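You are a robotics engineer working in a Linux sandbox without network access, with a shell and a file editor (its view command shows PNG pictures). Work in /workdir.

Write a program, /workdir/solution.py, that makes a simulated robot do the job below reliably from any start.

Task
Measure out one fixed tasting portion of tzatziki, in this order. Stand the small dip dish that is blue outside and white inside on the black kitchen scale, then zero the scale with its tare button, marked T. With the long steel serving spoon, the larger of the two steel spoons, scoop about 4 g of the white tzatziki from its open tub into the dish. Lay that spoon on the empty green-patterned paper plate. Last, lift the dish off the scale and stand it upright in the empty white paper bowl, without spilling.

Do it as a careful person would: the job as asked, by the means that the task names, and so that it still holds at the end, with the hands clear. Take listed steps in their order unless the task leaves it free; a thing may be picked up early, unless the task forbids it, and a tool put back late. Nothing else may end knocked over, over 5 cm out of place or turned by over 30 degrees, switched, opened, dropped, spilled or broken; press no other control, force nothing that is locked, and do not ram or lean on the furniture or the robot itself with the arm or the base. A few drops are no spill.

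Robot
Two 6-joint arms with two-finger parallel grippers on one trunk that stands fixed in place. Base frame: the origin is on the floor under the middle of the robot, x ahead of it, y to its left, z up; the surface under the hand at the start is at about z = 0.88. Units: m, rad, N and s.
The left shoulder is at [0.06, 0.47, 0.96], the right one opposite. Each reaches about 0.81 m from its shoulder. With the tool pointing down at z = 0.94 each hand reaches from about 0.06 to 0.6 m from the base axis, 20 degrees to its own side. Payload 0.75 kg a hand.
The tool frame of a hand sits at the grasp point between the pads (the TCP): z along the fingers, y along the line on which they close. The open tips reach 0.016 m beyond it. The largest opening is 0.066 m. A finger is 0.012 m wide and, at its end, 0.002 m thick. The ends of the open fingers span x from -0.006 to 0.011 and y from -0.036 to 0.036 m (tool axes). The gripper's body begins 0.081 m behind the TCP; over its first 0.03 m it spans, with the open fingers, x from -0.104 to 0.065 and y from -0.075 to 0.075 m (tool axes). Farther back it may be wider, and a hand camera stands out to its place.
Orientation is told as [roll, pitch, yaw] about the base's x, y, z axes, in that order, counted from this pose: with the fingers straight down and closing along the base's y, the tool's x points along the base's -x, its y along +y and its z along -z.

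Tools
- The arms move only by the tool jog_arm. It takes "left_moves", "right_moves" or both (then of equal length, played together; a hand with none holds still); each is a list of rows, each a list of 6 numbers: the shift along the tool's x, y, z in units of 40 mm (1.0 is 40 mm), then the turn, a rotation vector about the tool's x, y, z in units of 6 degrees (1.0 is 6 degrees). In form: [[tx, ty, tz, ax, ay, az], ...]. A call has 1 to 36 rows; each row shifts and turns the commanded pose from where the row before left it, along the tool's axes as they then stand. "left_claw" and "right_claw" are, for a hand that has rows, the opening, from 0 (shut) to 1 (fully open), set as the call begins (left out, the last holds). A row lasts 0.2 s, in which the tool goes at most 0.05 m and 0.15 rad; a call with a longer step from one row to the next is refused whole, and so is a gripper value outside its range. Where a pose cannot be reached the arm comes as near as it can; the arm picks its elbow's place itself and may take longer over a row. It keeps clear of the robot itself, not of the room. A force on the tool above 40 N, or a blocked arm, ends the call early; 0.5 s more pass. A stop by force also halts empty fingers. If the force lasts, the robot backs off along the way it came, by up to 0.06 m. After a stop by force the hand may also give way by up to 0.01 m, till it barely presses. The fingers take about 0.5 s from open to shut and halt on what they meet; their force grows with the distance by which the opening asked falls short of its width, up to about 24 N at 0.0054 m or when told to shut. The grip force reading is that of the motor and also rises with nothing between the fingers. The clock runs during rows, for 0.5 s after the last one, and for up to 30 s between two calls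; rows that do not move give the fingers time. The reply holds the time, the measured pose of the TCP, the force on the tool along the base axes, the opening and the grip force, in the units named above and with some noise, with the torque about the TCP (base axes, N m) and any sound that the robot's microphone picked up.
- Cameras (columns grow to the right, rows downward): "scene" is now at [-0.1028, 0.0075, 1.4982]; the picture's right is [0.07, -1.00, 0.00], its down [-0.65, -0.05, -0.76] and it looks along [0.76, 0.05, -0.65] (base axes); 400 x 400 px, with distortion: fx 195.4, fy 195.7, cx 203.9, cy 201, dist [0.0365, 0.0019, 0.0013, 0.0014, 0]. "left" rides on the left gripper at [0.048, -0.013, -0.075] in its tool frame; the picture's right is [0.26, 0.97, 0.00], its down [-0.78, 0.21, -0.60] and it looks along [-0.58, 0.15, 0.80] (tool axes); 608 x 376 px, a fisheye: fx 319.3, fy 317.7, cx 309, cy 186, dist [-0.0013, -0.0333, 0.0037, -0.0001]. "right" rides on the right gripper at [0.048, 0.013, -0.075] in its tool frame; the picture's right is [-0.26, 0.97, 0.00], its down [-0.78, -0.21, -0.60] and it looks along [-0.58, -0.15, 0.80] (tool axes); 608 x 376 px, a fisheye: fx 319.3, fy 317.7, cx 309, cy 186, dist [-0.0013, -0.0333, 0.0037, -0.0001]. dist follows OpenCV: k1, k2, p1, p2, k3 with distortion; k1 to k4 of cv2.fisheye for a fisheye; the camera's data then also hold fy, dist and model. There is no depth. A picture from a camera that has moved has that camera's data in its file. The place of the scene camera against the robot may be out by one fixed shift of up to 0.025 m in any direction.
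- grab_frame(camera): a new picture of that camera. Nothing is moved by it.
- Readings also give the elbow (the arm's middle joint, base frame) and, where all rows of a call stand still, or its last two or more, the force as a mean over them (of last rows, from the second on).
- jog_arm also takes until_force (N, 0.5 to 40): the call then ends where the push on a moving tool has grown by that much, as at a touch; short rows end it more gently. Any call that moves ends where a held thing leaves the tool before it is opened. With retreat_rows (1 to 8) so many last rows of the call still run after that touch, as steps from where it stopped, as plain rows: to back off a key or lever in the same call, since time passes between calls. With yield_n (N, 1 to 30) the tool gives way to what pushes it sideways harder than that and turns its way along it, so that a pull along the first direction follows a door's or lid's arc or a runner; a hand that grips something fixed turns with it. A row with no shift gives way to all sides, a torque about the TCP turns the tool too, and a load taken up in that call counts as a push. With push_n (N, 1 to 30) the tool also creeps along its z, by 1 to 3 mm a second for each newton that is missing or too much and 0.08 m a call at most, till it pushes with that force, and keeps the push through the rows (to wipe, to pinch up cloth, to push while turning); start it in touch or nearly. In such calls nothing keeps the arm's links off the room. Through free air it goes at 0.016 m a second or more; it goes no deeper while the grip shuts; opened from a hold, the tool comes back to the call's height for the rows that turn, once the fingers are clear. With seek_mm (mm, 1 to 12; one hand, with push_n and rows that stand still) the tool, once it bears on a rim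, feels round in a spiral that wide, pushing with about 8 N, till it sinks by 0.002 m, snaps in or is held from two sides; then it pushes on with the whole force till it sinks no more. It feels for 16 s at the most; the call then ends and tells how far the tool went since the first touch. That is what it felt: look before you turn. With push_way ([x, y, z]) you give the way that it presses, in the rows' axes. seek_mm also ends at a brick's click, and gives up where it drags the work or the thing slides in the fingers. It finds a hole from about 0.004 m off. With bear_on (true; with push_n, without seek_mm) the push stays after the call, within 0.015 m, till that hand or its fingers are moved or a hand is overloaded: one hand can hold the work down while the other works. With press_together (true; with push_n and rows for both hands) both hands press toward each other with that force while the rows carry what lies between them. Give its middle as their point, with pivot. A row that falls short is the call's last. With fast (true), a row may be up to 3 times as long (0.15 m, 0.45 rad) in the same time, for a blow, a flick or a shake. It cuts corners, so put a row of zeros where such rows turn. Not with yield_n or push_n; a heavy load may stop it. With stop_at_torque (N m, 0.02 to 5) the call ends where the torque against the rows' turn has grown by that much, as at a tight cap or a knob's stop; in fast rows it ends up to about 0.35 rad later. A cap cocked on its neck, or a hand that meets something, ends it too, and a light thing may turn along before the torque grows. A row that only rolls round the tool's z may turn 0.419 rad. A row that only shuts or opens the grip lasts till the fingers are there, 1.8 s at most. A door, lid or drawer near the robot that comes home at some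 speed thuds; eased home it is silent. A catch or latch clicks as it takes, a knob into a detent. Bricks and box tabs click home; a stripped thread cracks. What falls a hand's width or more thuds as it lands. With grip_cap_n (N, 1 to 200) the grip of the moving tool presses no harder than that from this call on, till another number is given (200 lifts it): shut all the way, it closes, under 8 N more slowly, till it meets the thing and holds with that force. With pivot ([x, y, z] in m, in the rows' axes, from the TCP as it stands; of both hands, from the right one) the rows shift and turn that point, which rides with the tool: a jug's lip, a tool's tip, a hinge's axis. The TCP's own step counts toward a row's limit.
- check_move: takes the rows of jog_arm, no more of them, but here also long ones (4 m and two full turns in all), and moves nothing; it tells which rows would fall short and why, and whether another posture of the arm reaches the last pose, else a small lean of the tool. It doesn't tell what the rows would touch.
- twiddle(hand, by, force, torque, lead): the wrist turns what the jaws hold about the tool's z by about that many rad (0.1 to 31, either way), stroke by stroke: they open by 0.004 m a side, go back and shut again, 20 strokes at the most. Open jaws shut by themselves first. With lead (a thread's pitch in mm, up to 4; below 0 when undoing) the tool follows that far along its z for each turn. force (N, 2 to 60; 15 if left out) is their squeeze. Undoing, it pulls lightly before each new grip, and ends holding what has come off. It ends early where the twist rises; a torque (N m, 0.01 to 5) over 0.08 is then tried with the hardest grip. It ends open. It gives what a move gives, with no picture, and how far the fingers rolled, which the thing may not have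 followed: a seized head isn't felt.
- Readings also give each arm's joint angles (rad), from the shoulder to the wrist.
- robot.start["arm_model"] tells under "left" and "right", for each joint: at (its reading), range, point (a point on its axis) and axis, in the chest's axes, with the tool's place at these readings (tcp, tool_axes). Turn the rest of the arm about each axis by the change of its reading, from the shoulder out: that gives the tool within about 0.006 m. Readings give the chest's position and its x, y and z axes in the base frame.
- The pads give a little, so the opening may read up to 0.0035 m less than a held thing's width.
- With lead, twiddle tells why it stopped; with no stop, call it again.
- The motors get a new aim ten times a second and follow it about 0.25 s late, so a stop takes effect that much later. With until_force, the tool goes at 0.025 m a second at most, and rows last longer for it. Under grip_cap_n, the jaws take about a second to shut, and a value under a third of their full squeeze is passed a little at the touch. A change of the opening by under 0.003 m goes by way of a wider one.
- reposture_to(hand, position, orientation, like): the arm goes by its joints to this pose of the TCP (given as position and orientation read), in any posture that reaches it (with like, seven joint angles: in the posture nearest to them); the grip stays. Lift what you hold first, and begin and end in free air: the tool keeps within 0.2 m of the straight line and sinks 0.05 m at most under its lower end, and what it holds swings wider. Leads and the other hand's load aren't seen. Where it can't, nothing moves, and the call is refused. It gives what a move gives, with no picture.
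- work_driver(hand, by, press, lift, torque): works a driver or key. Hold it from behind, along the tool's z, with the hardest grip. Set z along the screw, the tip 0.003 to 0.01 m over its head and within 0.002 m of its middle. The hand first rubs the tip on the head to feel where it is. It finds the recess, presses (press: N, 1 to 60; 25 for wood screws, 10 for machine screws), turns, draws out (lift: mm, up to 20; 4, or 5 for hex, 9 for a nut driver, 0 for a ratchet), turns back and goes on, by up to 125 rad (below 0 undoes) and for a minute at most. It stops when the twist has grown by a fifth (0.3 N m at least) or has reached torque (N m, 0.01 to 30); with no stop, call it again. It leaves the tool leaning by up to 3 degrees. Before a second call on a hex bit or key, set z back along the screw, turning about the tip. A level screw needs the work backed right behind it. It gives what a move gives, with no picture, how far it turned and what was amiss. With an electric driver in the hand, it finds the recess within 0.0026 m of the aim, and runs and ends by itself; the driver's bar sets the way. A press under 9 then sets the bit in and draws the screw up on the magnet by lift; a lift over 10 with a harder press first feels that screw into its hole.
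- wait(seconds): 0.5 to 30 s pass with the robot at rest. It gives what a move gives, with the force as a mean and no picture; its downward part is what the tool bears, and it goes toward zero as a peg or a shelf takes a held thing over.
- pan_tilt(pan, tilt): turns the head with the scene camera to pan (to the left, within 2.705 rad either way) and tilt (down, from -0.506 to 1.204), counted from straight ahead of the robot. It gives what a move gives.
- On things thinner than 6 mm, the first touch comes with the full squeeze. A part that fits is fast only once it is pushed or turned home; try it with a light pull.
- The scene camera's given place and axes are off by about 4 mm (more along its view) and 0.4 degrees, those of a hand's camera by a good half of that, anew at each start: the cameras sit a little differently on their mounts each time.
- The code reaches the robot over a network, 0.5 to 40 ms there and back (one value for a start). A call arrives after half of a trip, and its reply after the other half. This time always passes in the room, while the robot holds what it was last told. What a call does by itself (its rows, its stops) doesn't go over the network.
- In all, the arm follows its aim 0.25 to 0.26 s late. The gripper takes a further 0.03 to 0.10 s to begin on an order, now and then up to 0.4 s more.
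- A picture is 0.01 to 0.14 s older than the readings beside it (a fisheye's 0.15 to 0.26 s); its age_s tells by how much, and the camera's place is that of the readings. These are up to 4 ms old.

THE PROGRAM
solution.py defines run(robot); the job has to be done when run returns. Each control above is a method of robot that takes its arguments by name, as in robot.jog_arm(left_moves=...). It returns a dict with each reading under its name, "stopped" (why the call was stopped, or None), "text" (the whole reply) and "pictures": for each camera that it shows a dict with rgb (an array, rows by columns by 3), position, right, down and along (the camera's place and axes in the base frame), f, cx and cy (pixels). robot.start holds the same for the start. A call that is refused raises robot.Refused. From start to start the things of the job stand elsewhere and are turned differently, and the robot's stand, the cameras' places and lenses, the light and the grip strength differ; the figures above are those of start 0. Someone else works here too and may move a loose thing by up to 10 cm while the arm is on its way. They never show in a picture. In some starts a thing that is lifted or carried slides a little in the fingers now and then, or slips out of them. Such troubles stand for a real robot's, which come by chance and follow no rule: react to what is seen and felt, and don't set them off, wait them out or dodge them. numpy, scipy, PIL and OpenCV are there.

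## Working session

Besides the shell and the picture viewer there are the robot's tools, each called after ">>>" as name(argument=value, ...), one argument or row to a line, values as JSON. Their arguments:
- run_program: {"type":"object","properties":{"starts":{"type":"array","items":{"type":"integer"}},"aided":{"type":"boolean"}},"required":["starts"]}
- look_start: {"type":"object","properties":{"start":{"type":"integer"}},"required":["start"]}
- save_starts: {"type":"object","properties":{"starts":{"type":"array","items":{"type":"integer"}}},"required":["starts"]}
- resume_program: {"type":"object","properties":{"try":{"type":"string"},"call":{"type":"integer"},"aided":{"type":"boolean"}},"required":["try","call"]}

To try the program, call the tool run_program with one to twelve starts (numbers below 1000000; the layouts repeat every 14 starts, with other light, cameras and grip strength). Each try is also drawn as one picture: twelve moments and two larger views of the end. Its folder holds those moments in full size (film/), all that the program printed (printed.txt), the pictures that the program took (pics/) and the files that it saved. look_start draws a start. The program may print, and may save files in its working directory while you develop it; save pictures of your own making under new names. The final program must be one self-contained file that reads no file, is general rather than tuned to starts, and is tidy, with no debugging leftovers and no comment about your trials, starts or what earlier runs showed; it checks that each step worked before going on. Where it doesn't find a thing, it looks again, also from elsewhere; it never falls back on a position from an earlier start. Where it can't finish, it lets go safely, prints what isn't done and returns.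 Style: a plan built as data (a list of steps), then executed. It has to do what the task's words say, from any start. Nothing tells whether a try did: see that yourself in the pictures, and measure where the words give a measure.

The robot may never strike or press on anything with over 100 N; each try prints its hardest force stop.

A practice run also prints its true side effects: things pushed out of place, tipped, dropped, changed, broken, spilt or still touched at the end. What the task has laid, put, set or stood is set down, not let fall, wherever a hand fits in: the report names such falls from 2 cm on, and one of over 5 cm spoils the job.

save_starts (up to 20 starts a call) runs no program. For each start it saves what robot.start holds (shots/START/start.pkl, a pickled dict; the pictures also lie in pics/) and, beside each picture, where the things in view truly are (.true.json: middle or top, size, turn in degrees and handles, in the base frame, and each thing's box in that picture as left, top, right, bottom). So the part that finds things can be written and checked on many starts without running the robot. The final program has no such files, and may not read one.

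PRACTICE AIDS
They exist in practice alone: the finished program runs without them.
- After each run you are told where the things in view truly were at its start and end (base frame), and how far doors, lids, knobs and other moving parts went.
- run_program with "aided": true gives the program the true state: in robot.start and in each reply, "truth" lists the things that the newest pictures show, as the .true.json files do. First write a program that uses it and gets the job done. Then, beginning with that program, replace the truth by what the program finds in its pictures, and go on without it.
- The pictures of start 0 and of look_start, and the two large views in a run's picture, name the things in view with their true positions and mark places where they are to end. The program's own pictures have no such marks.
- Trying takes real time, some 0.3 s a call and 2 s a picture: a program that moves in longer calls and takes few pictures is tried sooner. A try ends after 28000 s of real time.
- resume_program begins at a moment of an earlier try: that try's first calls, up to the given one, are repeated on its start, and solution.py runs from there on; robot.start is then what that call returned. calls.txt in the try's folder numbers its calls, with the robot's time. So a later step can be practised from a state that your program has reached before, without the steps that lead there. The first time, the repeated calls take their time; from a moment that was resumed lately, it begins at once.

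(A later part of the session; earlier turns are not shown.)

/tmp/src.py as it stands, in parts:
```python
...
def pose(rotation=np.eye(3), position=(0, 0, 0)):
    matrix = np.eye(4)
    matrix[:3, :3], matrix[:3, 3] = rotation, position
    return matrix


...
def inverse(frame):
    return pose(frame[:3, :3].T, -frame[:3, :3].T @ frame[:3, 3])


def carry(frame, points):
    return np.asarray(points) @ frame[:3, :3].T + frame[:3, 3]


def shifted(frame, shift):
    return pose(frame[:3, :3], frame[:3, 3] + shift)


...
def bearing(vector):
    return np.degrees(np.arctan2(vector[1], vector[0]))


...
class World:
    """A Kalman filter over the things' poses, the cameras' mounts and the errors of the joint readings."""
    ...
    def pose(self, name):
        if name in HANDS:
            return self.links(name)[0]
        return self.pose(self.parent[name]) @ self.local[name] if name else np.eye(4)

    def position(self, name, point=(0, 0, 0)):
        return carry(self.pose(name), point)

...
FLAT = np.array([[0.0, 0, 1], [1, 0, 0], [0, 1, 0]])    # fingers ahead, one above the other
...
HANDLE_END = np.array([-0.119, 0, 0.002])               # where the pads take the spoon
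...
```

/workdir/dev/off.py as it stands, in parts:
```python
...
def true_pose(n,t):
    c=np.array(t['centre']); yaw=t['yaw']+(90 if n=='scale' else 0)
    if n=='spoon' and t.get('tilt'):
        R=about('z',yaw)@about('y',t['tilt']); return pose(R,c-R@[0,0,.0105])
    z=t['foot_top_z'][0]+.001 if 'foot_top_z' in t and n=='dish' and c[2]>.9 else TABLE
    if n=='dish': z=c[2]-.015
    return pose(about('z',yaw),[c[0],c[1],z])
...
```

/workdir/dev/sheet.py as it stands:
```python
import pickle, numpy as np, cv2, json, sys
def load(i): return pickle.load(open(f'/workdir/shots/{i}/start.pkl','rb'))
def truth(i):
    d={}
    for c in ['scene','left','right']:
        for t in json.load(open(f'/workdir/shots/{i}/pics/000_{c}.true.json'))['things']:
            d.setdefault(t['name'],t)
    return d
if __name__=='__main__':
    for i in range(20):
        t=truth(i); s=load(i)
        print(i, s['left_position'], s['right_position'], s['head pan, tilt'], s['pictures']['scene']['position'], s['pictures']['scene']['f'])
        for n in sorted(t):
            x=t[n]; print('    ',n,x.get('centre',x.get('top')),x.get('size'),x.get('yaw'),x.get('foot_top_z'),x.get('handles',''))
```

```bash
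cd /workdir/dev; cat > ih.py <<'E'
from off import *
for d in sorted(glob.glob(f'/workdir/runs/{sys.argv[1]}_start*'),key=lambda d:int(d.split('start')[1])):
    if len(sys.argv)>2 and int(d.split('start')[1]) not in eval(sys.argv[2]): continue
    L=pickle.load(open(d+'/log.pkl','rb')); w=World(load(int(d.split('start')[1])%14)); print('==',d[-11:])
    for h,c in pickle.load(open(glob.glob(d+'/state_*.pkl')[0],'rb'))['chains'].items(): w.chains[h].__dict__.update(c)
    for i,r in enumerate(L):
        w.__dict__.update(pickle.loads(r['after'])); t=r['truth'].get('serving spoon'); ts=r['truth'].get('kitchen scale')
        if ts: off=w.position('scale')-true_pose('scale',ts)[:3,3] if 'scale' in w.local else 0
        if r['view']=='left' and w.parent.get('spoon') and t:
            def f(S):
                S=pose(FLAT)@S; h=carry(S,HANDLE_END)*1000
                return 'h(%5.1f %5.1f %5.1f) yaw%5.1f pitch%5.1f'%(*h,bearing(S[:3,0]),-np.degrees(np.arcsin(S[2,0])))
            print(' L%d c%d t%.0f w%.1f'%(i,r['call'],r['time'],w.opening['left']*1000),'true',f(inverse(w.pose('left'))@shifted(true_pose('spoon',t),off)),'| est',f(w.local['spoon']),'tilt',t.get('tilt'))
E
python3 ih.py 047
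```

```text
== /047_start8
 L21 c62 t79 w1.8 true h(  0.4   4.4   3.1) yaw -0.7 pitch  4.2 | est h( -1.1   4.0   1.7) yaw -0.4 pitch  4.2 tilt 13
 L24 c67 t84 w1.8 true h(  1.3   4.2   1.0) yaw -0.9 pitch  4.3 | est h( -1.7   3.6   1.5) yaw -0.6 pitch  4.7 tilt 28
 L26 c72 t89 w1.8 true h(  0.0   5.2   0.1) yaw -1.1 pitch  3.9 | est h(  1.3   2.5   1.4) yaw -0.0 pitch  4.7 tilt 27
 L28 c81 t103 w1.8 true h(  2.8   3.6   1.6) yaw -1.0 pitch  4.8 | est h(  1.9   2.5   1.9) yaw -0.5 pitch  4.5 tilt 14
 L52 c133 t152 w1.8 true h(  0.5  15.1   1.5) yaw -2.0 pitch  4.2 | est h(  1.5   3.0   1.9) yaw  0.5 pitch  4.8 tilt 13
 L55 c138 t155 w1.8 true h(  0.5  14.4   1.4) yaw -1.8 pitch  4.2 | est h(  2.4   2.4   1.7) yaw  0.1 pitch  4.5 tilt 13
 L58 c147 t176 w1.8 true h(  3.0  16.1   0.8) yaw -1.3 pitch  4.2 | est h(  1.9   3.8   3.5) yaw  1.5 pitch  4.7 tilt 22
== /047_start9
 L21 c62 t76 w1.9 true h( -2.4   1.5   1.2) yaw -0.3 pitch  2.8 | est h( -0.3   2.7  -0.1) yaw -0.1 pitch  2.6 tilt 12
 L24 c67 t82 w1.9 true h( -0.8   1.0   1.3) yaw  0.2 pitch  4.4 | est h( -1.0   2.9   0.4) yaw -0.1 pitch  4.4 tilt 30
 L26 c71 t85 w1.9 true h( -2.4   1.9   1.6) yaw  0.0 pitch  4.8 | est h(  0.8   2.7   1.4) yaw  0.2 pitch  4.5 tilt 28
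 L28 c80 t101 w1.9 true h(  0.5  -0.4   3.2) yaw  0.8 pitch  5.2 | est h(  1.5   2.7   2.1) yaw -0.2 pitch  5.1 tilt 15
 L48 c124 t146 w1.9 true h(  0.6   7.5   1.5) yaw -1.4 pitch  4.6 | est h(  2.6   3.2   2.3) yaw -0.5 pitch  5.0 tilt 13
 L51 c129 t149 w1.9 true h( -1.4   8.0   3.0) yaw -1.7 pitch  5.1 | est h(  2.6   3.2   2.5) yaw -0.8 pitch  5.2 tilt 14
 L54 c138 t170 w1.5 true h( -0.2  12.6   1.8) yaw -2.7 pitch  4.4 | est h(  3.0   3.4   2.0) yaw -0.7 pitch  4.5 tilt 21
== 047_start12
 L21 c59 t72 w1.8 true h(  0.7   2.8   0.8) yaw -0.6 pitch  4.0 | est h( -1.0   4.0   0.3) yaw -1.2 pitch  4.1 tilt 13
 L24 c64 t78 w1.8 true h(  0.5   3.2   0.2) yaw -1.2 pitch  4.0 | est h( -1.8   3.7   0.7) yaw -1.0 pitch  4.8 tilt 28
 L26 c68 t81 w1.8 true h( -0.7   3.4   2.2) yaw -1.2 pitch  5.1 | est h(  0.9   3.4   1.3) yaw -1.0 pitch  4.7 tilt 28
 L28 c77 t96 w1.9 true h(  1.9   6.3   1.8) yaw -4.5 pitch  4.6 | est h(  1.2   3.6   4.3) yaw -3.6 pitch  5.7 tilt 14
 L50 c124 t142 w1.7 true h(  1.1  13.4   1.9) yaw -8.5 pitch  4.9 | est h(  5.5   5.7   7.5) yaw -0.3 pitch -2.0 tilt 13
 L53 c129 t146 w1.8 true h( -0.5  14.7   2.0) yaw -8.4 pitch  2.2 | est h(  0.4  11.3  14.0) yaw  0.7 pitch -4.7 tilt 18
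 L56 c139 t168 w1.0 true h(  3.6  21.6   2.6) yaw-13.1 pitch  6.1 | est h( -1.6  11.1  14.1) yaw  0.6 pitch -5.4 tilt 32
== 047_start13
 L21 c60 t80 w2.1 true h(  5.0   9.5   1.1) yaw -1.4 pitch  2.8 | est h(  0.5   3.5  -1.7) yaw  0.8 pitch  0.5 tilt 12
 L24 c65 t86 w2.1 true h(  4.5  11.5   0.3) yaw -4.7 pitch  5.0 | est h(  1.0   5.8   1.9) yaw -3.2 pitch  6.0 tilt 32
 L26 c69 t89 w2.1 true h(  4.0  11.9   2.1) yaw -5.2 pitch  5.3 | est h(  1.6   6.6   2.0) yaw -3.3 pitch  5.8 tilt 27
 L28 c78 t104 w2.1 true h(  3.4  11.7   0.4) yaw -7.1 pitch  5.3 | est h( -1.7   8.8   1.2) yaw -3.7 pitch  5.6 tilt 13
 L40 c104 t131 w2.1 true h(  5.8  18.4   0.7) yaw -9.5 pitch  4.9 | est h(  3.9  13.6  -0.5) yaw -8.3 pitch  4.9 tilt 13
 L43 c111 t137 w2.1 true h(  4.4  17.1   1.8) yaw -8.7 pitch  5.0 | est h(  2.5  19.8  -6.3) yaw-10.0 pitch  4.3 tilt 14
== 047_start14
 L31 c97 t142 w1.8 true h(  1.5   3.7   1.2) yaw -0.8 pitch  3.1 | est h( -0.2   2.9   2.2) yaw -0.6 pitch  4.4 tilt 12
 L34 c103 t150 w1.8 true h(  2.2   4.2   1.8) yaw -1.2 pitch  4.7 | est h( -0.9   2.4   1.9) yaw -0.5 pitch  5.2 tilt 28
 L36 c108 t155 w1.8 true h(  1.9   2.9   0.4) yaw -0.6 pitch  4.2 | est h( -1.1   2.7   1.6) yaw -1.0 pitch  5.0 tilt 27
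 L38 c117 t169 w1.8 true h(  2.1   1.6   2.2) yaw -0.2 pitch  4.9 | est h(  0.2   2.8   1.7) yaw -0.3 pitch  5.2 tilt 14
 L78 c200 t245 w1.8 true h(  2.7  15.8   1.6) yaw -1.0 pitch  4.4 | est h(  1.9  12.2  -0.2) yaw -0.5 pitch  4.2 tilt 13
 L81 c208 t251 w1.8 true h(  1.9  15.4   2.8) yaw -1.2 pitch  4.7 | est h(  1.0  10.6   3.6) yaw  0.1 pitch  5.5 tilt 14
== 047_start15
 L21 c64 t79 w1.7 true h( -0.7   2.4   1.1) yaw -0.2 pitch  3.2 | est h(  1.5   5.9   0.5) yaw -1.0 pitch  3.7 tilt 12
 L24 c69 t85 w1.7 true h( -0.3   1.9   2.3) yaw -0.5 pitch  4.5 | est h(  0.9   5.3   0.6) yaw -0.9 pitch  4.4 tilt 29
 L26 c74 t89 w1.7 true h( -0.3   1.5   0.2) yaw  0.1 pitch  4.4 | est h(  4.2   4.0   1.0) yaw -0.2 pitch  4.3 tilt 28
 L28 c83 t103 w2.0 true h(  2.7   2.5   0.5) yaw -0.6 pitch  4.3 | est h(  4.3   4.1   1.3) yaw -0.8 pitch  4.7 tilt 14
 L40 c110 t132 w1.7 true h(  0.4   2.9   0.4) yaw -0.6 pitch  4.1 | est h(  4.0   4.6   1.1) yaw -1.0 pitch  4.7 tilt 13
 L43 c115 t135 w1.7 true h(  0.0   2.0   0.1) yaw -0.2 pitch  3.9 | est h(  4.2   4.4   1.3) yaw -1.1 pitch  4.9 tilt 13
 L46 c124 t157 w1.7 true h( -1.7   8.7  -0.6) yaw -1.5 pitch  4.2 | est h(  4.7   4.6   0.9) yaw -1.5 pitch  4.3 tilt 22
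== 047_start16
 L21 c60 t78 w1.7 true h( -2.2   1.5   0.8) yaw -0.2 pitch  2.9 | est h( -2.4   3.4   2.0) yaw -0.1 pitch  3.6 tilt 12
 L24 c65 t84 w1.9 true h( -0.5   1.8   1.9) yaw  0.1 pitch  5.6 | est h( -2.8   3.5   1.4) yaw  0.1 pitch  5.5 tilt 30
 L26 c70 t88 w1.9 true h( -2.0   2.4   1.7) yaw  0.0 pitch  5.6 | est h( -0.4   2.7   1.9) yaw  0.2 pitch  5.7 tilt 28
 L28 c79 t103 w1.9 true h(  0.3   1.9   2.1) yaw -0.2 pitch  5.8 | est h( -0.3   3.0   2.0) yaw  0.1 pitch  5.8 tilt 14
 L40 c109 t136 w1.9 true h( -1.8   3.0   2.2) yaw  0.1 pitch  5.3 | est h(  0.1   3.4   1.4) yaw  0.2 pitch  5.5 tilt 13
 L45 c118 t142 w1.7 true h( -2.8   3.9   2.3) yaw  0.0 pitch  5.5 | est h(  0.8   3.1   1.6) yaw  0.4 pitch  5.5 tilt 14
 L48 c127 t163 w1.9 true h( -2.4   3.9   2.7) yaw  0.7 pitch  5.6 | est h(  0.8   3.3   2.1) yaw  0.3 pitch  5.2 tilt 22
== 047_start17
 L25 c75 t99 w1.8 true h( -2.9  -3.6   2.2) yaw  0.4 pitch  4.2 | est h( -0.2   2.7   2.1) yaw -0.4 pitch  4.9 tilt 13
 L28 c81 t108 w1.8 true h( -1.3  -3.3   0.2) yaw  0.9 pitch  4.1 | est h( -0.4   2.5   2.0) yaw -0.6 pitch  4.9 tilt 27
 L30 c85 t111 w1.8 true h( -2.1  -4.2   0.5) yaw  1.0 pitch  4.2 | est h(  1.5   1.6   1.9) yaw -0.7 pitch  4.9 tilt 27
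 L32 c94 t125 w1.8 true h(  1.0  -4.1   1.2) yaw  1.0 pitch  4.4 | est h(  0.4   1.8   3.3) yaw -0.7 pitch  4.9 tilt 13
 L56 c144 t171 w1.8 true h( -2.1  -3.6   3.0) yaw -0.5 pitch  5.3 | est h(  5.3  -1.6   3.9) yaw -0.4 pitch  5.3 tilt 14
 L59 c149 t174 w1.8 true h( -2.9  -1.8   3.2) yaw -1.2 pitch  5.1 | est h(  6.2  -2.5   3.7) yaw -0.5 pitch  5.2 tilt 14
 L62 c158 t195 w1.8 true h( -6.4   6.3  -1.3) yaw -1.6 pitch  4.0 | est h(  6.6  -3.3   3.7) yaw -0.7 pitch  4.9 tilt 21
== 047_start18
 L31 c101 t148 w1.9 true h(  4.1   5.8   1.1) yaw -0.2 pitch  2.1 | est h(  3.9   6.1   0.6) yaw -0.6 pitch  2.0 tilt 11
 L34 c107 t158 w1.9 true h(  7.4   4.6   1.8) yaw -0.5 pitch  1.5 | est h(  3.4   5.6   0.5) yaw -0.6 pitch  1.9 tilt 28
 L36 c113 t163 w1.9 true h(  6.2   5.0   2.0) yaw -0.5 pitch  1.8 | est h(  6.8   4.3   1.1) yaw -1.0 pitch  1.8 tilt 28
 L38 c122 t178 w1.9 true h(  7.8   6.7  -0.3) yaw -1.5 pitch  1.5 | est h(  8.1   6.3   3.0) yaw -1.4 pitch  2.5 tilt 14
 L58 c165 t219 w1.9 true h(  7.5  10.7   2.5) yaw -2.4 pitch  2.2 | est h( 10.0   4.2   3.7) yaw -1.1 pitch  2.5 tilt 13
 L61 c170 t222 w1.9 true h(  7.2   9.5   0.9) yaw -2.0 pitch  1.6 | est h( 10.5   3.9   3.7) yaw -0.7 pitch  2.5 tilt 13
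```

```bash
cd /workdir/dev && wc -l src/* && cat src/a_base.py && cat src/b_shapes.py
```

```text
  108 src/a_base.py
  130 src/b_shapes.py
  183 src/c_picture.py
  242 src/d_world.py
   52 src/e_display.py
  144 src/f_body.py
  559 src/g_job.py
 1418 total
import itertools

import cv2
import numpy as np

HANDS = ("left", "right")
TABLE = 0.88
UP = np.array([0.0, 0.0, 1.0])


class Trouble(Exception):
    """A step did not work."""


# ---------------------------------------------------------------- poses (4 x 4 matrices)

def unit(v):
    return v / (np.linalg.norm(v, axis=-1, keepdims=True) + 1e-12)


def turn(vector):
    return cv2.Rodrigues(np.array(vector, float))[0]


def about(axis, degrees):
    return turn(np.eye(3)["xyz".index(axis)] * np.radians(degrees))


def pose(rotation=np.eye(3), position=(0, 0, 0)):
    matrix = np.eye(4)
    matrix[:3, :3], matrix[:3, 3] = rotation, position
    return matrix


def pose_of_axes(axes, position):
    u, _, v = np.linalg.svd(np.array(axes, float).T)
    return pose(u @ v, position)


def inverse(frame):
    return pose(frame[:3, :3].T, -frame[:3, :3].T @ frame[:3, 3])


def carry(frame, points):
    return np.asarray(points) @ frame[:3, :3].T + frame[:3, 3]


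def shifted(frame, shift):
    return pose(frame[:3, :3], frame[:3, 3] + shift)


def nudged(frame, twist):
    """The frame turned about its own origin by twist[:3] and shifted by twist[3:]."""
    return pose(turn(twist[:3]) @ frame[:3, :3], frame[:3, 3] + twist[3:])


def twist_between(start, end):
    rotation = cv2.Rodrigues(end[:3, :3] @ start[:3, :3].T)[0].ravel()
    return np.r_[rotation, end[:3, 3] - start[:3, 3]]


def gap(one, other):
    """How far apart two poses are, in metres; a turn counts with a lever of 0.15 m."""
    return np.linalg.norm(twist_between(one, other) * [0.15, 0.15, 0.15, 1, 1, 1])


def bearing(vector):
    return np.degrees(np.arctan2(vector[1], vector[0]))


def spread(degrees, metres):
    """Standard deviations of a twist."""
    return np.r_[np.radians(degrees) * np.ones(3), np.array(metres) * np.ones(3)]


class Chain:
    """Kinematics of one arm, from the model that the robot gives."""

    def __init__(self, model, chest):
        self.used = [i for i, axis in enumerate(model["axis"]) if any(axis)]
        self.home = np.array(model["at"])[self.used]
        self.limits = np.array(model["range"])[self.used].T
        self.points = np.array(model["point"])[self.used] + chest
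        self.axes = unit(np.array(model["axis"])[self.used])
        self.tool = pose_of_axes(model["tool_axes"], np.array(model["tcp"]) + chest)

    def forward(self, joints):
        """The tool's pose, and a point on and the direction of each joint's axis."""
        frame, points, axes = np.eye(4), [], []
        for point, axis, angle in zip(self.points, self.axes, joints - self.home):
            points.append(carry(frame, point))
            axes.append(frame[:3, :3] @ axis)
            rotation = turn(axis * angle)
            frame = frame @ pose(rotation, point - rotation @ point)
        return frame @ self.tool, np.array(points), np.array(axes)

    def solve(self, goal, joints):
        """Joint angles near the given ones that reach the goal, or None."""
        weights = np.array([0.2, 0.2, 0.2, 1, 1, 1])
        for _ in range(30):
            tool, points, axes = self.forward(joints)
            error = twist_between(tool, goal) * weights
            if np.linalg.norm(error) < 1e-4:
                return joints
            slope = (np.hstack([axes, np.cross(axes, tool[:3, 3] - points)]) * weights).T
            step = np.linalg.solve(slope.T @ slope + 1e-5 * np.eye(6), slope.T @ error)
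            joints = np.clip(joints + step * min(1, 0.4 / np.abs(step).max()), *self.limits)
        return None


# ---------------------------------------------------------------- what the things look like
# Sizes are in mm, from the middle of a thing's foot; x runs away from its user.

BRIGHT, DARK, SHINY = 1, -1, 0


def rings(*radii_and_heights, at=(0, 0)):
    angles = np.linspace(0, 2 * np.pi, 96, endpoint=False)
    return np.vstack([np.c_[at[0] + r * np.cos(angles), at[1] + r * np.sin(angles), np.full(96, z)]
                      for r, z in radii_and_heights]) / 1000


def slab(middle, half_x, half_y, corner, *heights):
    return np.vstack([rings(*[(corner, z) for z in heights],
                            at=(middle + i * (half_x - corner), j * (half_y - corner)))
                      for i in (-1, 1) for j in (-1, 1)])


def resampled(line, lengths, count):
    """Evenly spaced points of a polyline, and its direction at them."""
    along = np.r_[0, np.cumsum(lengths)]
    at = np.linspace(0, along[-1], count + 1)
    marks = np.stack([np.interp(at, along, column) for column in line.T], 1)
    middles = np.stack([np.interp((at[1:] + at[:-1]) / 2, along, column) for column in line.T], 1)
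    return middles, np.diff(marks, axis=0)


class Solid:
    """A convex part: its outline is the hull of a cloud of points."""

    def __init__(self, tone, count, cloud):
        self.tone, self.count, self.cloud = tone, count, cloud

    def outline(self, eye):
        ahead = unit(self.cloud.mean(0) - eye)
        right = unit(np.cross(ahead, [0.01, 0.02, 1]))
        seen = (self.cloud - eye) @ np.array([right, np.cross(ahead, right), ahead]).T
        flat = seen[:, :2] / np.maximum(seen[:, 2:], 0.005)
        ring = cv2.convexHull(np.float32(flat * 1000), returnPoints=False).ravel()
        ring = np.r_[ring, ring[0]]
        points, ways = resampled(self.cloud[ring], np.linalg.norm(np.diff(flat[ring], axis=0), axis=1), self.count)
        return points, unit(np.cross(ways, points - eye))


class Edge:
    """A part's edge, given as a polyline with the part on its left as seen from above."""

    def __init__(self, tone, count, line):
        self.tone, self.count, self.line = tone, count, np.array(line) / 1000

    def outline(self, eye):
        points, ways = resampled(self.line, np.linalg.norm(np.diff(self.line, axis=0), axis=1), self.count)
        return points, unit(np.cross(ways, eye - points))


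def spoon_bowl():
    x, y, _ = rings(*[(1000 * share, 0) for share in (1, 0.85, 0.6, 0.3)]).T
    return np.c_[93.7 + 39.3 * x, 28.4 * y * (1 - 0.06 * x), 1.8 + 1.4 * x + 16.2 * np.hypot(x, y) ** 1.65] / 1000


def spoon_handle():
    side = np.array([(-134.3, 2, 1.4), (-131.3, 6.4, 1.4), (-125, 8.1, 1.4), (-110, 8, 1.3), (-90, 8, 2), (-60, 7.2, 6.5),
                     (-30, 5.8, 11.6), (0, 4.6, 16.1), (30, 3.8, 20.3), (50, 5, 19.5)])
    return np.vstack([side[::-1], side * [1, -1, 1]])


def finger_edges(hand):
    far = np.array([(19.1, 34.8, -20), (8.1, 33.1, 16.9), (-2, 33, 16.5), (-9.6, 33, -20)])
    near = np.array([(20.6, 35, -20), (9, 32.8, 15.5), (-2, 33, 16.7), (-5.2, 33, -20)])
    one, other = (far, near) if hand == "left" else (near, far)
    return [Edge(DARK, 40, one), Edge(DARK, 40, other[::-1] * [1, -1, 1])]


SHAPES = {
    "plate": [Solid(BRIGHT, 120, rings((128.8, 20)))],
    "bowl": [Solid(BRIGHT, 100, rings((90.2, 38.9), (86.7, 42.2), (58, 0)))],
    "tub": [Solid(BRIGHT, 80, rings((55.2, 66.8), (55.2, 63.5), (47.1, 0.9)))],
    "dish": [Solid(BRIGHT, 80, rings((41.4, 29.8)))],
    "scale": [Solid(DARK, 70, slab(0, 109.9, 84, 18, 6.9, 16.3)), Solid(BRIGHT, 40, slab(-85.6, 12.2, 30.2, 0.3, 17.7))],
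    "spoon": [Solid(SHINY, 36, spoon_bowl()), Edge(SHINY, 70, spoon_handle())],
    "left fingers": finger_edges("left"),
    "right fingers": finger_edges("right"),
}
THINGS = ("plate", "bowl", "tub", "dish", "scale", "spoon")
ROUND = ("plate", "bowl", "tub", "dish")
LEAST_SUPPORT = {"plate": 0.8, "bowl": 0.8, "tub": 0.7, "dish": 0.8, "scale": 0.6, "spoon": 0.6}    # of the outline


def pale(r, g, b):
    return np.minimum(r, b) > 0.3


def black(r, g, b):
    return g < -0.15


def plain(r, g, b):
    return (np.abs(g) < 0.2) & (np.abs(r - b) < 0.15)


def steel(r, g, b):
    return (g > 0.15) & (np.abs(r - b) < 0.35)


# For each thing: a place on it (None: around it), its colour against the ground, and the least share of that colour.
COLOURS = {
    "plate": [(rings((30, 2), (70, 2)), pale, 0.7)],
    "bowl": [(rings((84, 41)), pale, 0.7), (rings((45, 2)), pale, 0.6)],
    "tub": [(rings((20, 44), (40, 44), (35, 10)), pale, 0.7)],
    "dish": [(rings((15, 28), (33, 28)), pale, 0.6)],
    "scale": [(slab(18, 65, 65, 50, 18), black, 0.4)],
    "spoon": [(None, plain, 0.55), (spoon_handle() * [1, 0.6, 1] / 1000, steel, 0.25), (spoon_bowl(), steel, 0.25)],
}

# Pixels that a hand's own fingers cover in the left camera, shut and open.
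FINGER_COVER = np.array([
    [[(311, 117), (195, 164), (110, 150), (55, 376), (290, 376), (305, 150)],
     [(311, 117), (452, 218), (535, 235), (600, 376), (305, 376), (305, 150)]],
    [[(206, 94), (50, 139), (-20, 150), (-60, 376), (98, 376), (203, 124)],
     [(409, 142), (560, 241), (620, 262), (680, 376), (426, 376), (398, 166)]]])
FULL_OPENING = 0.066


def outline(name, frame):
    """Points, outward normals and tones of a thing's outline, in its own axes; frame is its pose in the camera."""
    parts = [part.outline(inverse(frame)[:3, 3]) for part in SHAPES[name]]
    tones = np.concatenate([np.full(part.count, part.tone) for part in SHAPES[name]])
    return np.vstack([p[0] for p in parts]), np.vstack([p[1] for p in parts]), tones
```

```bash
cd /workdir/dev && cat src/g_job.py | head -420
```

```text
# ---------------------------------------------------------------- the job

DOWN = np.diag([-1.0, 1, -1])
FLAT = np.array([[0.0, 0, 1], [1, 0, 0], [0, 1, 0]])    # fingers ahead, one above the other
PAD = pose(position=(0.003, 0, 0))                      # the middle of the pads, in the tool
FINGERTIP = pose(position=(0.003, 0, 0.016))
REST = {"left": pose(DOWN, (0.27, 0.42, 1.12)), "right": pose(DOWN, (0.27, -0.42, 1.12))}
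LOOKOUTS = {"left": [(0.36, 0.3), (0.4, 0.08)], "right": [(0.36, -0.3), (0.4, -0.08)]}
WORK_AREA = (0.5, 0), (0.3, 0.6)                        # its middle and its half sizes

SEAT = {"scale": (0.018, 0, 0.018), "bowl": (0, 0, 0.002)}      # where the dish stands on them
HEIGHT = {"plate": 0.022, "bowl": 0.042, "tub": 0.067, "scale": 0.021, "spoon": 0.021}
RADIUS = {"plate": 0.129, "bowl": 0.09, "tub": 0.055, "scale": 0.135, "spoon": 0.134, "dish": 0.042}
HELD_WIDTH = {"dish": (0.0007, 0.016), "spoon": (0.0007, 0.016)}
TARE_BUTTON = (-0.086, -0.055, 0.021)
DISH_PINCH = pose(about("y", -22) @ about("z", 90) @ DOWN, (-0.0385, 0, 0.025))   # the pads on the dish's rim
DISH_SAG = 5
HANDLE_END = np.array([-0.119, 0, 0.002])               # where the pads take the spoon
SPOON_NECK = pose(DOWN, (0.005, 0, 0.022))              # the pads at its point of balance
SPOON_BELLY = pose(position=(0.1, 0, 0.001))
SPOON_TIP = pose(position=(0.133, 0, 0.018))
SPOON_SAG = 4.5
LEVEL = 14              # the spoon's pitch, in degrees, at which it keeps its load
CARRYING_HEIGHT = 0.115


def heading(yaw, pitch, position):
    return pose(about("z", yaw) @ about("y", pitch), position)


def ahead(yaw, distance, rise=0.0):
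    return about("z", yaw) @ [distance, 0, rise]


class Job:
    def __init__(self, robot):
        self.body = Body(robot)
        self.world = self.body.world
        self.lifted_from = {}
        self.spoon_laden = False

    # ---- finding things

    def free_hands(self):
        return [hand for hand in HANDS if not any(self.world.parent.get(name) == hand for name in THINGS)]

    def floor_of(self, name):
        """The height of what a thing stands on."""
        if name == "dish" and name in self.world.local:
            for support, half_sizes in (("scale", (0.11, 0.084)), ("bowl", (0.06, 0.06))):
                if support in self.world.local and all(np.abs(self.world.relative(name, support)[0][:2, 3]) < half_sizes):
                    return TABLE + SEAT[support][2]
        return TABLE

    def spot(self, view, name, area=None):
        """Looks for a thing at its last place, then around it or in the given area; tells whether it shows."""
        picture, seen = self.body.look(view)
        return name in seen or self.search(picture, view, name, area or (self.world.position(name), (0.13, 0.13)))

    def search(self, picture, view, name, area):
        floor = self.floor_of(name)
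        found = self.world.search(picture, view, name, *area, floor)
        if found and self.floor_of(name) != floor:
            found = self.world.search(picture, view, name, self.world.position(name), (0.04, 0.04), self.floor_of(name))
        return found

    def locate(self, name):
        """Makes sure where a thing is: if need be with the hands out of the way, then through their cameras."""
        if name in self.world.local and self.spot("scene", name):
            return
        self.rest()
        if self.spot("scene", name, WORK_AREA):
            return
        for hand in self.free_hands():
            self.body.open_wide(hand)
            for place in LOOKOUTS[hand]:
                self.body.move(hand, self.body.within_reach(hand, pose(about("y", -15) @ DOWN, (*place, 1.1))))
                if self.spot(hand, name, (np.add(place, (0.05, 0)), (0.22, 0.22))):
                    return self.rest()
            self.rest()
        raise Trouble(f"the {name} isn't to be seen")

    def survey(self):
        self.rest()
        picture, seen = self.body.look("scene")
        for name in [name for name in THINGS if name not in seen and not self.search(picture, "scene", name, WORK_AREA)]:
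            self.locate(name)
        for view in HANDS:
            self.body.look(view)

    def rise(self, hand, height):
        here = self.world.pose(hand)
        if here[2, 3] < height:
            self.body.move(hand, self.body.within_reach(hand, shifted(here, UP * (height - here[2, 3]))))

    def rest(self):
        for hand in self.free_hands():
            if gap(self.world.pose(hand), REST[hand]) > 0.04:
                self.rise(hand, 1.06)
                self.body.swing(hand, REST[hand])

    def close_in(self, hand, name, stations, grip):
        """Goes through stations (functions that give poses from the thing's place), looking at the thing from each."""
        for _ in range(4):
            for station in stations:
                goal = station()
                self.body.move(hand, self.body.within_reach(hand, goal, grip), grip=grip, within=0.006)
                if not self.spot(hand, name) and not self.spot("scene", name):
                    raise Trouble(f"the {name} isn't where it was")
                if gap(goal, station()) > 0.022:
                    self.rise(hand, TABLE + 0.12)
                    break
            else:
                return
        raise Trouble(f"the {name} doesn't stay in place")

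    def grips(self, hand, name):
        return HELD_WIDTH[name][0] < self.world.opening[hand] < HELD_WIDTH[name][1]

    def check_grip(self, hand, name):
        if not self.grips(hand, name):
            raise Trouble(f"the {name} isn't in the fingers")

    # ---- the dish

    def seat(self, support):
        return self.world.position(support, SEAT[support])

    def dish_heading(self, position):
        return self.body.easiest("right", lambda yaw: [heading(yaw, 0, position + rise * UP) @ DISH_PINCH
                                                       for rise in (0, 0.07)], 0, 60)

    def take_dish(self):
        body, world = self.body, self.world
        yaw = self.dish_heading(world.position("dish"))

        def pinch(back, rise=0.0):
            return heading(yaw, 0, world.position("dish") + rise * UP) @ DISH_PINCH @ pose(position=(0, 0, -back))

        body.open_wide("right")
        self.close_in("right", "dish", [lambda: pinch(0.03, 0.08), lambda: pinch(0.036)], PAD)
        body.set_claw("right", 0.4)
        body.move("right", pinch(0.03), grip=PAD, within=0.003)
        body.move("right", pinch(0), grip=PAD, speed=0.04, within=0.0025)
        standing = self.lifted_from["dish"] = heading(yaw, 0, world.position("dish"))
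        body.set_claw("right", 0)
        self.check_grip("right", "dish")
        rim = standing @ pose(position=DISH_PINCH[:3, 3])
        world.hold("dish", "right", inverse(world.pose("right")) @ rim @ pose(about("y", DISH_SAG)) @ inverse(rim) @ standing)
        world.allow_slide("dish", spread(4, 0.003))
        body.move("right", shifted(world.pose("right"), 0.022 * UP), speed=0.04, within=0.006)
        self.check_grip("right", "dish")
        body.look("right")

    def move_held_dish(self, goal, speed, within):
        self.body.move("right", goal, grip=self.world.local["dish"], speed=speed, within=within)
        self.check_grip("right", "dish")

    def carry_dish(self, place):
        """Carries the dish to above a place, just high enough to pass over all that is in the way."""
        here = self.world.pose("dish")
        way = np.linspace(here[:2, 3], place[:2, 3], 30)
        height = TABLE + 0.033 + max([HEIGHT[name] for name in HEIGHT if np.linalg.norm(
            way - self.world.position(name)[:2], axis=1).min() < RADIUS[name] + RADIUS["dish"]], default=0)
        self.move_held_dish(heading(bearing(here[:3, 0]), 0, [*here[:2, 3], height]), 0.05, 0.005)
        self.move_held_dish(pose(place[:3, :3], [*place[:2, 3], height]), 0.07, 0.006)
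        self.world.allow_slide("dish", spread(2, 0.002))

    def set_dish_down(self, place):
        body, world = self.body, self.world
        self.move_held_dish(shifted(place, 0.008 * UP), 0.04, 0.003)
        self.move_held_dish(shifted(place, -0.004 * UP), 0.02, 0.02)
        body.set_claw("right", 0.38)
        world.stand("dish", world.pose("dish"), place[2, 3], 0.006)
        lifted = shifted(world.pose("right"), 0.014 * UP)
        body.move("right", lifted, speed=0.03, within=0.004)
        body.move("right", shifted(lifted @ pose(position=(0, 0, -0.012)), 0.02 * UP), speed=0.04)
        self.rise("right", TABLE + 0.13)
        body.open_wide("right")

    def dish_is_on(self, support):
        return np.linalg.norm(self.world.position("dish") - self.seat(support)) < 0.025

    def move_dish(self, support):
        self.locate(support)
        self.locate("dish")
        if self.dish_is_on(support):
            return
        self.take_dish()
        for _ in range(4):
            place = heading(self.dish_heading(self.seat(support)), 0, self.seat(support))
            self.carry_dish(place)
            if not (support in self.body.look("right")[1]) | self.spot("scene", support):
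                self.carry_dish(self.lifted_from["dish"])
                self.locate(support)
            elif np.linalg.norm(self.seat(support) - place[:3, 3]) < 0.012:
                break
        else:
            raise Trouble(f"the {support} doesn't stay in view")
        self.set_dish_down(pose(place[:3, :3], self.seat(support)))
        if not self.spot("right", "dish"):
            self.locate("dish")
        if not self.dish_is_on(support):
            raise Trouble(f"the dish isn't standing in the middle of the {support}")

    # ---- the scale

    def watch_display(self, aside=0.0):
        """Brings the right camera to where it sees the display, the dish and the tub between the open fingers."""
        offset = about("z", bearing(self.world.pose("scale")[:3, 0]) + aside) @ [-0.11, -0.13, 0.19]
        along = unit(-offset)
        right = unit(np.cross(UP, along))
        camera = pose(np.array([right, np.cross(along, right), along]).T @ about("x", -8),
                      self.world.position("scale", (-0.05, 0, 0.018)) + offset)
        self.body.open_wide("right")
        if gap(self.world.pose("right camera"), camera) > 0.025:
            self.body.move("right", camera, grip=self.world.local["right camera"])

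    def glance(self):
        """The grams on the display, or None."""
        picture, seen = self.body.look("right", ["scale"])
        return read_display(picture, seen["scale"].frame) if seen else None

    def weigh(self):
        for aside in (0, 12, -12, 24):
            self.watch_display(aside)
            grams = self.glance()
            if grams is not None:
                return grams
            self.spot("right", "scale")
        raise Trouble("the display can't be read")

    def tare(self):
        body, world = self.body, self.world

        def finger(yaw, rise):
            return pose(about("z", yaw) @ about("y", -10) @ DOWN, world.position("scale", TARE_BUTTON) + rise * UP)

        self.locate("scale")
        for depth in (0.005, 0.008, 0.011):
            yaw = body.easiest("right", lambda yaw: [finger(yaw, 0.06)], 20, 40)
            body.open_wide("right")
            self.close_in("right", "scale", [lambda: finger(yaw, 0.1), lambda: finger(yaw, 0.05)], FINGERTIP)
            body.set_claw("right", 0)
            body.move("right", finger(yaw, 0.009), grip=FINGERTIP, speed=0.05, within=0.0025)
            body.move("right", finger(yaw, -depth), grip=FINGERTIP, speed=0.02)
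            body.move("right", finger(yaw, 0.07), grip=FINGERTIP, speed=0.06)
            if self.weigh() == 0:
                return
        raise Trouble("the scale doesn't show zero")

    # ---- taking the spoon and laying it down

    def table_edge(self):
        """The x of the table's front edge: the farthest long line at which the picture darkens toward the robot."""
        picture = self.body.look("scene")[0]
        x, y = np.meshgrid(np.arange(0.1, 0.5, 0.001), np.linspace(-0.35, 0.5, 200))
        pixels = picture.pixels(carry(inverse(self.world.pose("scene camera")), np.dstack([x, y, 0 * x + TABLE])))
        levels = np.ma.array(np.log(picture.sample(picture.rgb, pixels).mean(2) + 10),
                             mask=picture.free[picture.cells(pixels)] == 0)
        steps = np.ma.median(levels[:, 4:] - levels[:, :-4], axis=0).filled(0)
        peaks = np.flatnonzero((steps[1:-1] > 0.05) & (steps[1:-1] >= steps[:-2]) & (steps[1:-1] > steps[2:]))
        if not len(peaks):
            raise Trouble("the table's edge isn't to be seen")
        return x[0, peaks[-1] + 3]

    def spoon_overhangs(self, edge):
        return self.world.position("spoon", HANDLE_END)[0] < edge - 0.012 and self.world.pose("spoon")[0, 0] > 0.85

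    def draw_spoon_to(self, edge):
        """Shifts the spoon along the table till its handle stands out over the edge, where there is room."""
        body, world = self.body, self.world

        def crowding(place):
            line = carry(place, np.linspace(HANDLE_END, SPOON_TIP[:3, 3], 20))[:, :2]
            gaps = [np.linalg.norm(line - world.position(name)[:2], axis=1).min() - RADIUS[name] for name in RADIUS
                    if name != "spoon"]
            return 10 * max(0, 0.045 - min(gaps)) + np.linalg.norm(place[:3, 3] - world.position("spoon"))

        def neck(rise):
            return shifted(world.pose("spoon") @ SPOON_NECK, rise * UP)

        body.open_wide("left")
        self.close_in("left", "spoon", [lambda: neck(0.13), lambda: neck(0.06)], PAD)
        place = min((pose(position=(edge - 0.028 - HANDLE_END[0], y, TABLE)) for y in np.arange(0, 0.3, 0.01)), key=crowding)
        body.set_claw("left", 0.45)
        body.move("left", neck(0.02), grip=PAD, speed=0.06, within=0.003)
        body.move("left", neck(0), grip=PAD, speed=0.03, within=0.003)
        body.set_claw("left", 0)
        self.check_grip("left", "spoon")
        body.move("left", neck(0.008), shifted(place @ SPOON_NECK, 0.008 * UP), grip=PAD, speed=0.04, within=0.004)
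        body.move("left", place @ SPOON_NECK, grip=PAD, speed=0.02, within=0.004)
        body.set_claw("left", 0.45)
        world.stand("spoon", place, TABLE, 0.006)
        body.move("left", neck(0.13), grip=PAD, speed=0.08)

    def handle_pinch(self, spoon, dip, back=0.0, rise=0.0):
        yaw = bearing(spoon[:3, 0])
        return pose(about("z", yaw) @ about("y", dip) @ FLAT, carry(spoon, HANDLE_END) + ahead(yaw, -back, rise))

    def take_spoon(self):
        body, world = self.body, self.world

        def pinch(*how):
            return self.handle_pinch(world.pose("spoon"), *how)

        if world.parent["spoon"]:
            return
        self.locate("spoon")
        for _ in range(3):
            edge = self.table_edge()
            if not self.spoon_overhangs(edge):
                self.draw_spoon_to(edge)
            body.open_wide("left")
            self.close_in("left", "spoon", [lambda: pose(about("y", -10) @ DOWN, world.position("spoon", (-0.05, 0, 0.17))),
                                            lambda: pinch(40, 0.02, 0.14), lambda: pinch(22, 0.045, 0.065)], PAD)
            if self.spoon_overhangs(edge):
                break
            self.rest()
        else:
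            raise Trouble("the spoon's handle doesn't stand out over the table's edge")
        body.set_claw("left", 0.7)
        body.move("left", pinch(22, 0.042, 0.017), grip=PAD, speed=0.06, within=0.003)
        if "spoon" not in body.look("left")[1]:
            raise Trouble("the spoon isn't where it was")
        body.move("left", pinch(22), grip=PAD, speed=0.04, within=0.002)
        body.set_claw("left", 0)
        self.check_grip("left", "spoon")
        self.lifted_from["spoon"] = world.pose("spoon")
        handle = carry(inverse(world.pose("left")), world.position("spoon", HANDLE_END))
        body.move("left", pinch(8, 0, 0.05), grip=PAD, speed=0.04)
        world.hold("spoon", "left", pose(FLAT.T @ about("y", SPOON_SAG), handle * [1, 0, 1]) @ pose(position=-HANDLE_END))
        world.allow_slide("spoon", spread(2.5, 0.002))
        self.check_grip("left", "spoon")
        self.look_at_spoon()

    def set_spoon_down(self, place, dip):
        """Rests the spoon's bowl, then its handle, so that it has the given pose; the fingers end at this dip."""
        body, world = self.body, self.world
        yaw = bearing(place[:3, 0])
        belly = heading(yaw, 22, carry(place, SPOON_BELLY[:3, 3]))
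        body.move("left", shifted(belly, 0.006 * UP), grip=world.local["spoon"] @ SPOON_BELLY, speed=0.04, within=0.003)
        body.move("left", self.handle_pinch(place, (22 + dip) / 2, -0.004, 0.03), self.handle_pinch(place, dip, 0, 0.005),
                  grip=PAD, speed=0.03, within=0.004)
        body.set_claw("left", 0.3)
        world.place("spoon", place, spread([2, 2, 4], [0.008, 0.008, 0.002]))
        body.move("left", self.handle_pinch(place, dip, 0.038, 0.009), self.handle_pinch(place, dip, 0.048, 0.035),
                  grip=PAD, speed=0.04)

    def lay_spoon(self):
        body, world = self.body, self.world

        def on_plate(yaw):
            return heading(yaw, 5.5, world.position("plate") + ahead(yaw, -0.035, 0.011))

        self.locate("plate")
        if world.parent["spoon"] or not self.spoon_is_on_plate():
            self.take_spoon()
            for _ in range(4):
                yaw = body.easiest("left", lambda yaw: [self.handle_pinch(on_plate(yaw), *how) for how in (
                    (33, 0, 0.005), (18, -0.01, 0.085), (33, 0.048, 0.035))], 30, 50)
                if self.hover("plate", yaw, 22, 0.1, 0.05):
                    break
            else:
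                raise Trouble("the plate doesn't stay in view")
            self.set_spoon_down(on_plate(yaw), 33)
            world.stand("plate", world.pose("plate"), TABLE, 0.01)
            self.rest()
            if not self.spoon_is_on_plate():
                raise Trouble("the spoon isn't lying on the plate")

    def spoon_is_on_plate(self):
        for view in ("scene", "left"):
            if {"spoon", "plate"} <= set(self.body.look(view)[1]):
                return np.linalg.norm(self.world.position("spoon", (0.04, 0, 0)) - self.world.position("plate")) < 0.06
        return False

    # ---- working with the spoon

    def tip(self):
        return self.world.local["spoon"] @ SPOON_TIP

    def tip_over(self, name, yaw, pitch, beyond, height):
        """The pose of the spoon's tip at this height above the table, somewhat beyond a thing's middle."""
        return heading(yaw, pitch, [*(self.world.position(name) + ahead(yaw, beyond))[:2], TABLE + height])

    def spoon_heading(self, name, pitches, liked):
        return self.body.easiest("left", lambda yaw: [self.tip_over(name, yaw, pitch, 0.015, 0.07) @ inverse(self.tip())
                                                      for pitch in np.linspace(*pitches, 5)], liked, 35)

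    def steepest(self, name, yaw, most):
        """The steepest pitch, up to most, at which the arm can hold the spoon over a thing."""
        return max((pitch for pitch in range(LEVEL, most + 1) if self.body.reaches(
            "left", self.tip_over(name, yaw, pitch, 0.012, 0.07) @ inverse(self.tip()))), default=LEVEL)

    def move_tip(self, *goals, speed=0.06, within=0.03):
        self.body.move("left", *goals, grip=self.tip(), speed=speed, within=within)
        self.check_grip("left", "spoon")

    def look_at_spoon(self):
        """Sees how the spoon lies in the fingers now; gives the names of all things that showed."""
        self.world.allow_slide("spoon", spread(0.5, 0.0005))
        seen = {name for view in HANDS for name in self.body.look(view)[1]}
        if "spoon" not in seen:
            raise Trouble("the spoon isn't to be seen in the fingers")
        return seen

    def hover(self, name, yaw, pitch, beyond, height):
        """Carries the spoon over everything to above a thing; tells whether the thing is still there."""
        here, place = self.world.pose("spoon") @ SPOON_TIP, self.world.position(name)
        above = self.tip_over(name, yaw, pitch, beyond, CARRYING_HEIGHT)
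        if np.linalg.norm(here[:2, 3] - above[:2, 3]) > 0.03:
            self.move_tip(shifted(here, UP * max(0, TABLE + CARRYING_HEIGHT - here[2, 3])), within=0.012)
            self.move_tip(above, speed=0.07)
        if name not in self.look_at_spoon() and not self.spot("scene", name) and not self.spot("right", name):
            self.locate(name)
        if np.linalg.norm(self.world.position(name) - place) > 0.015:
            return False
```

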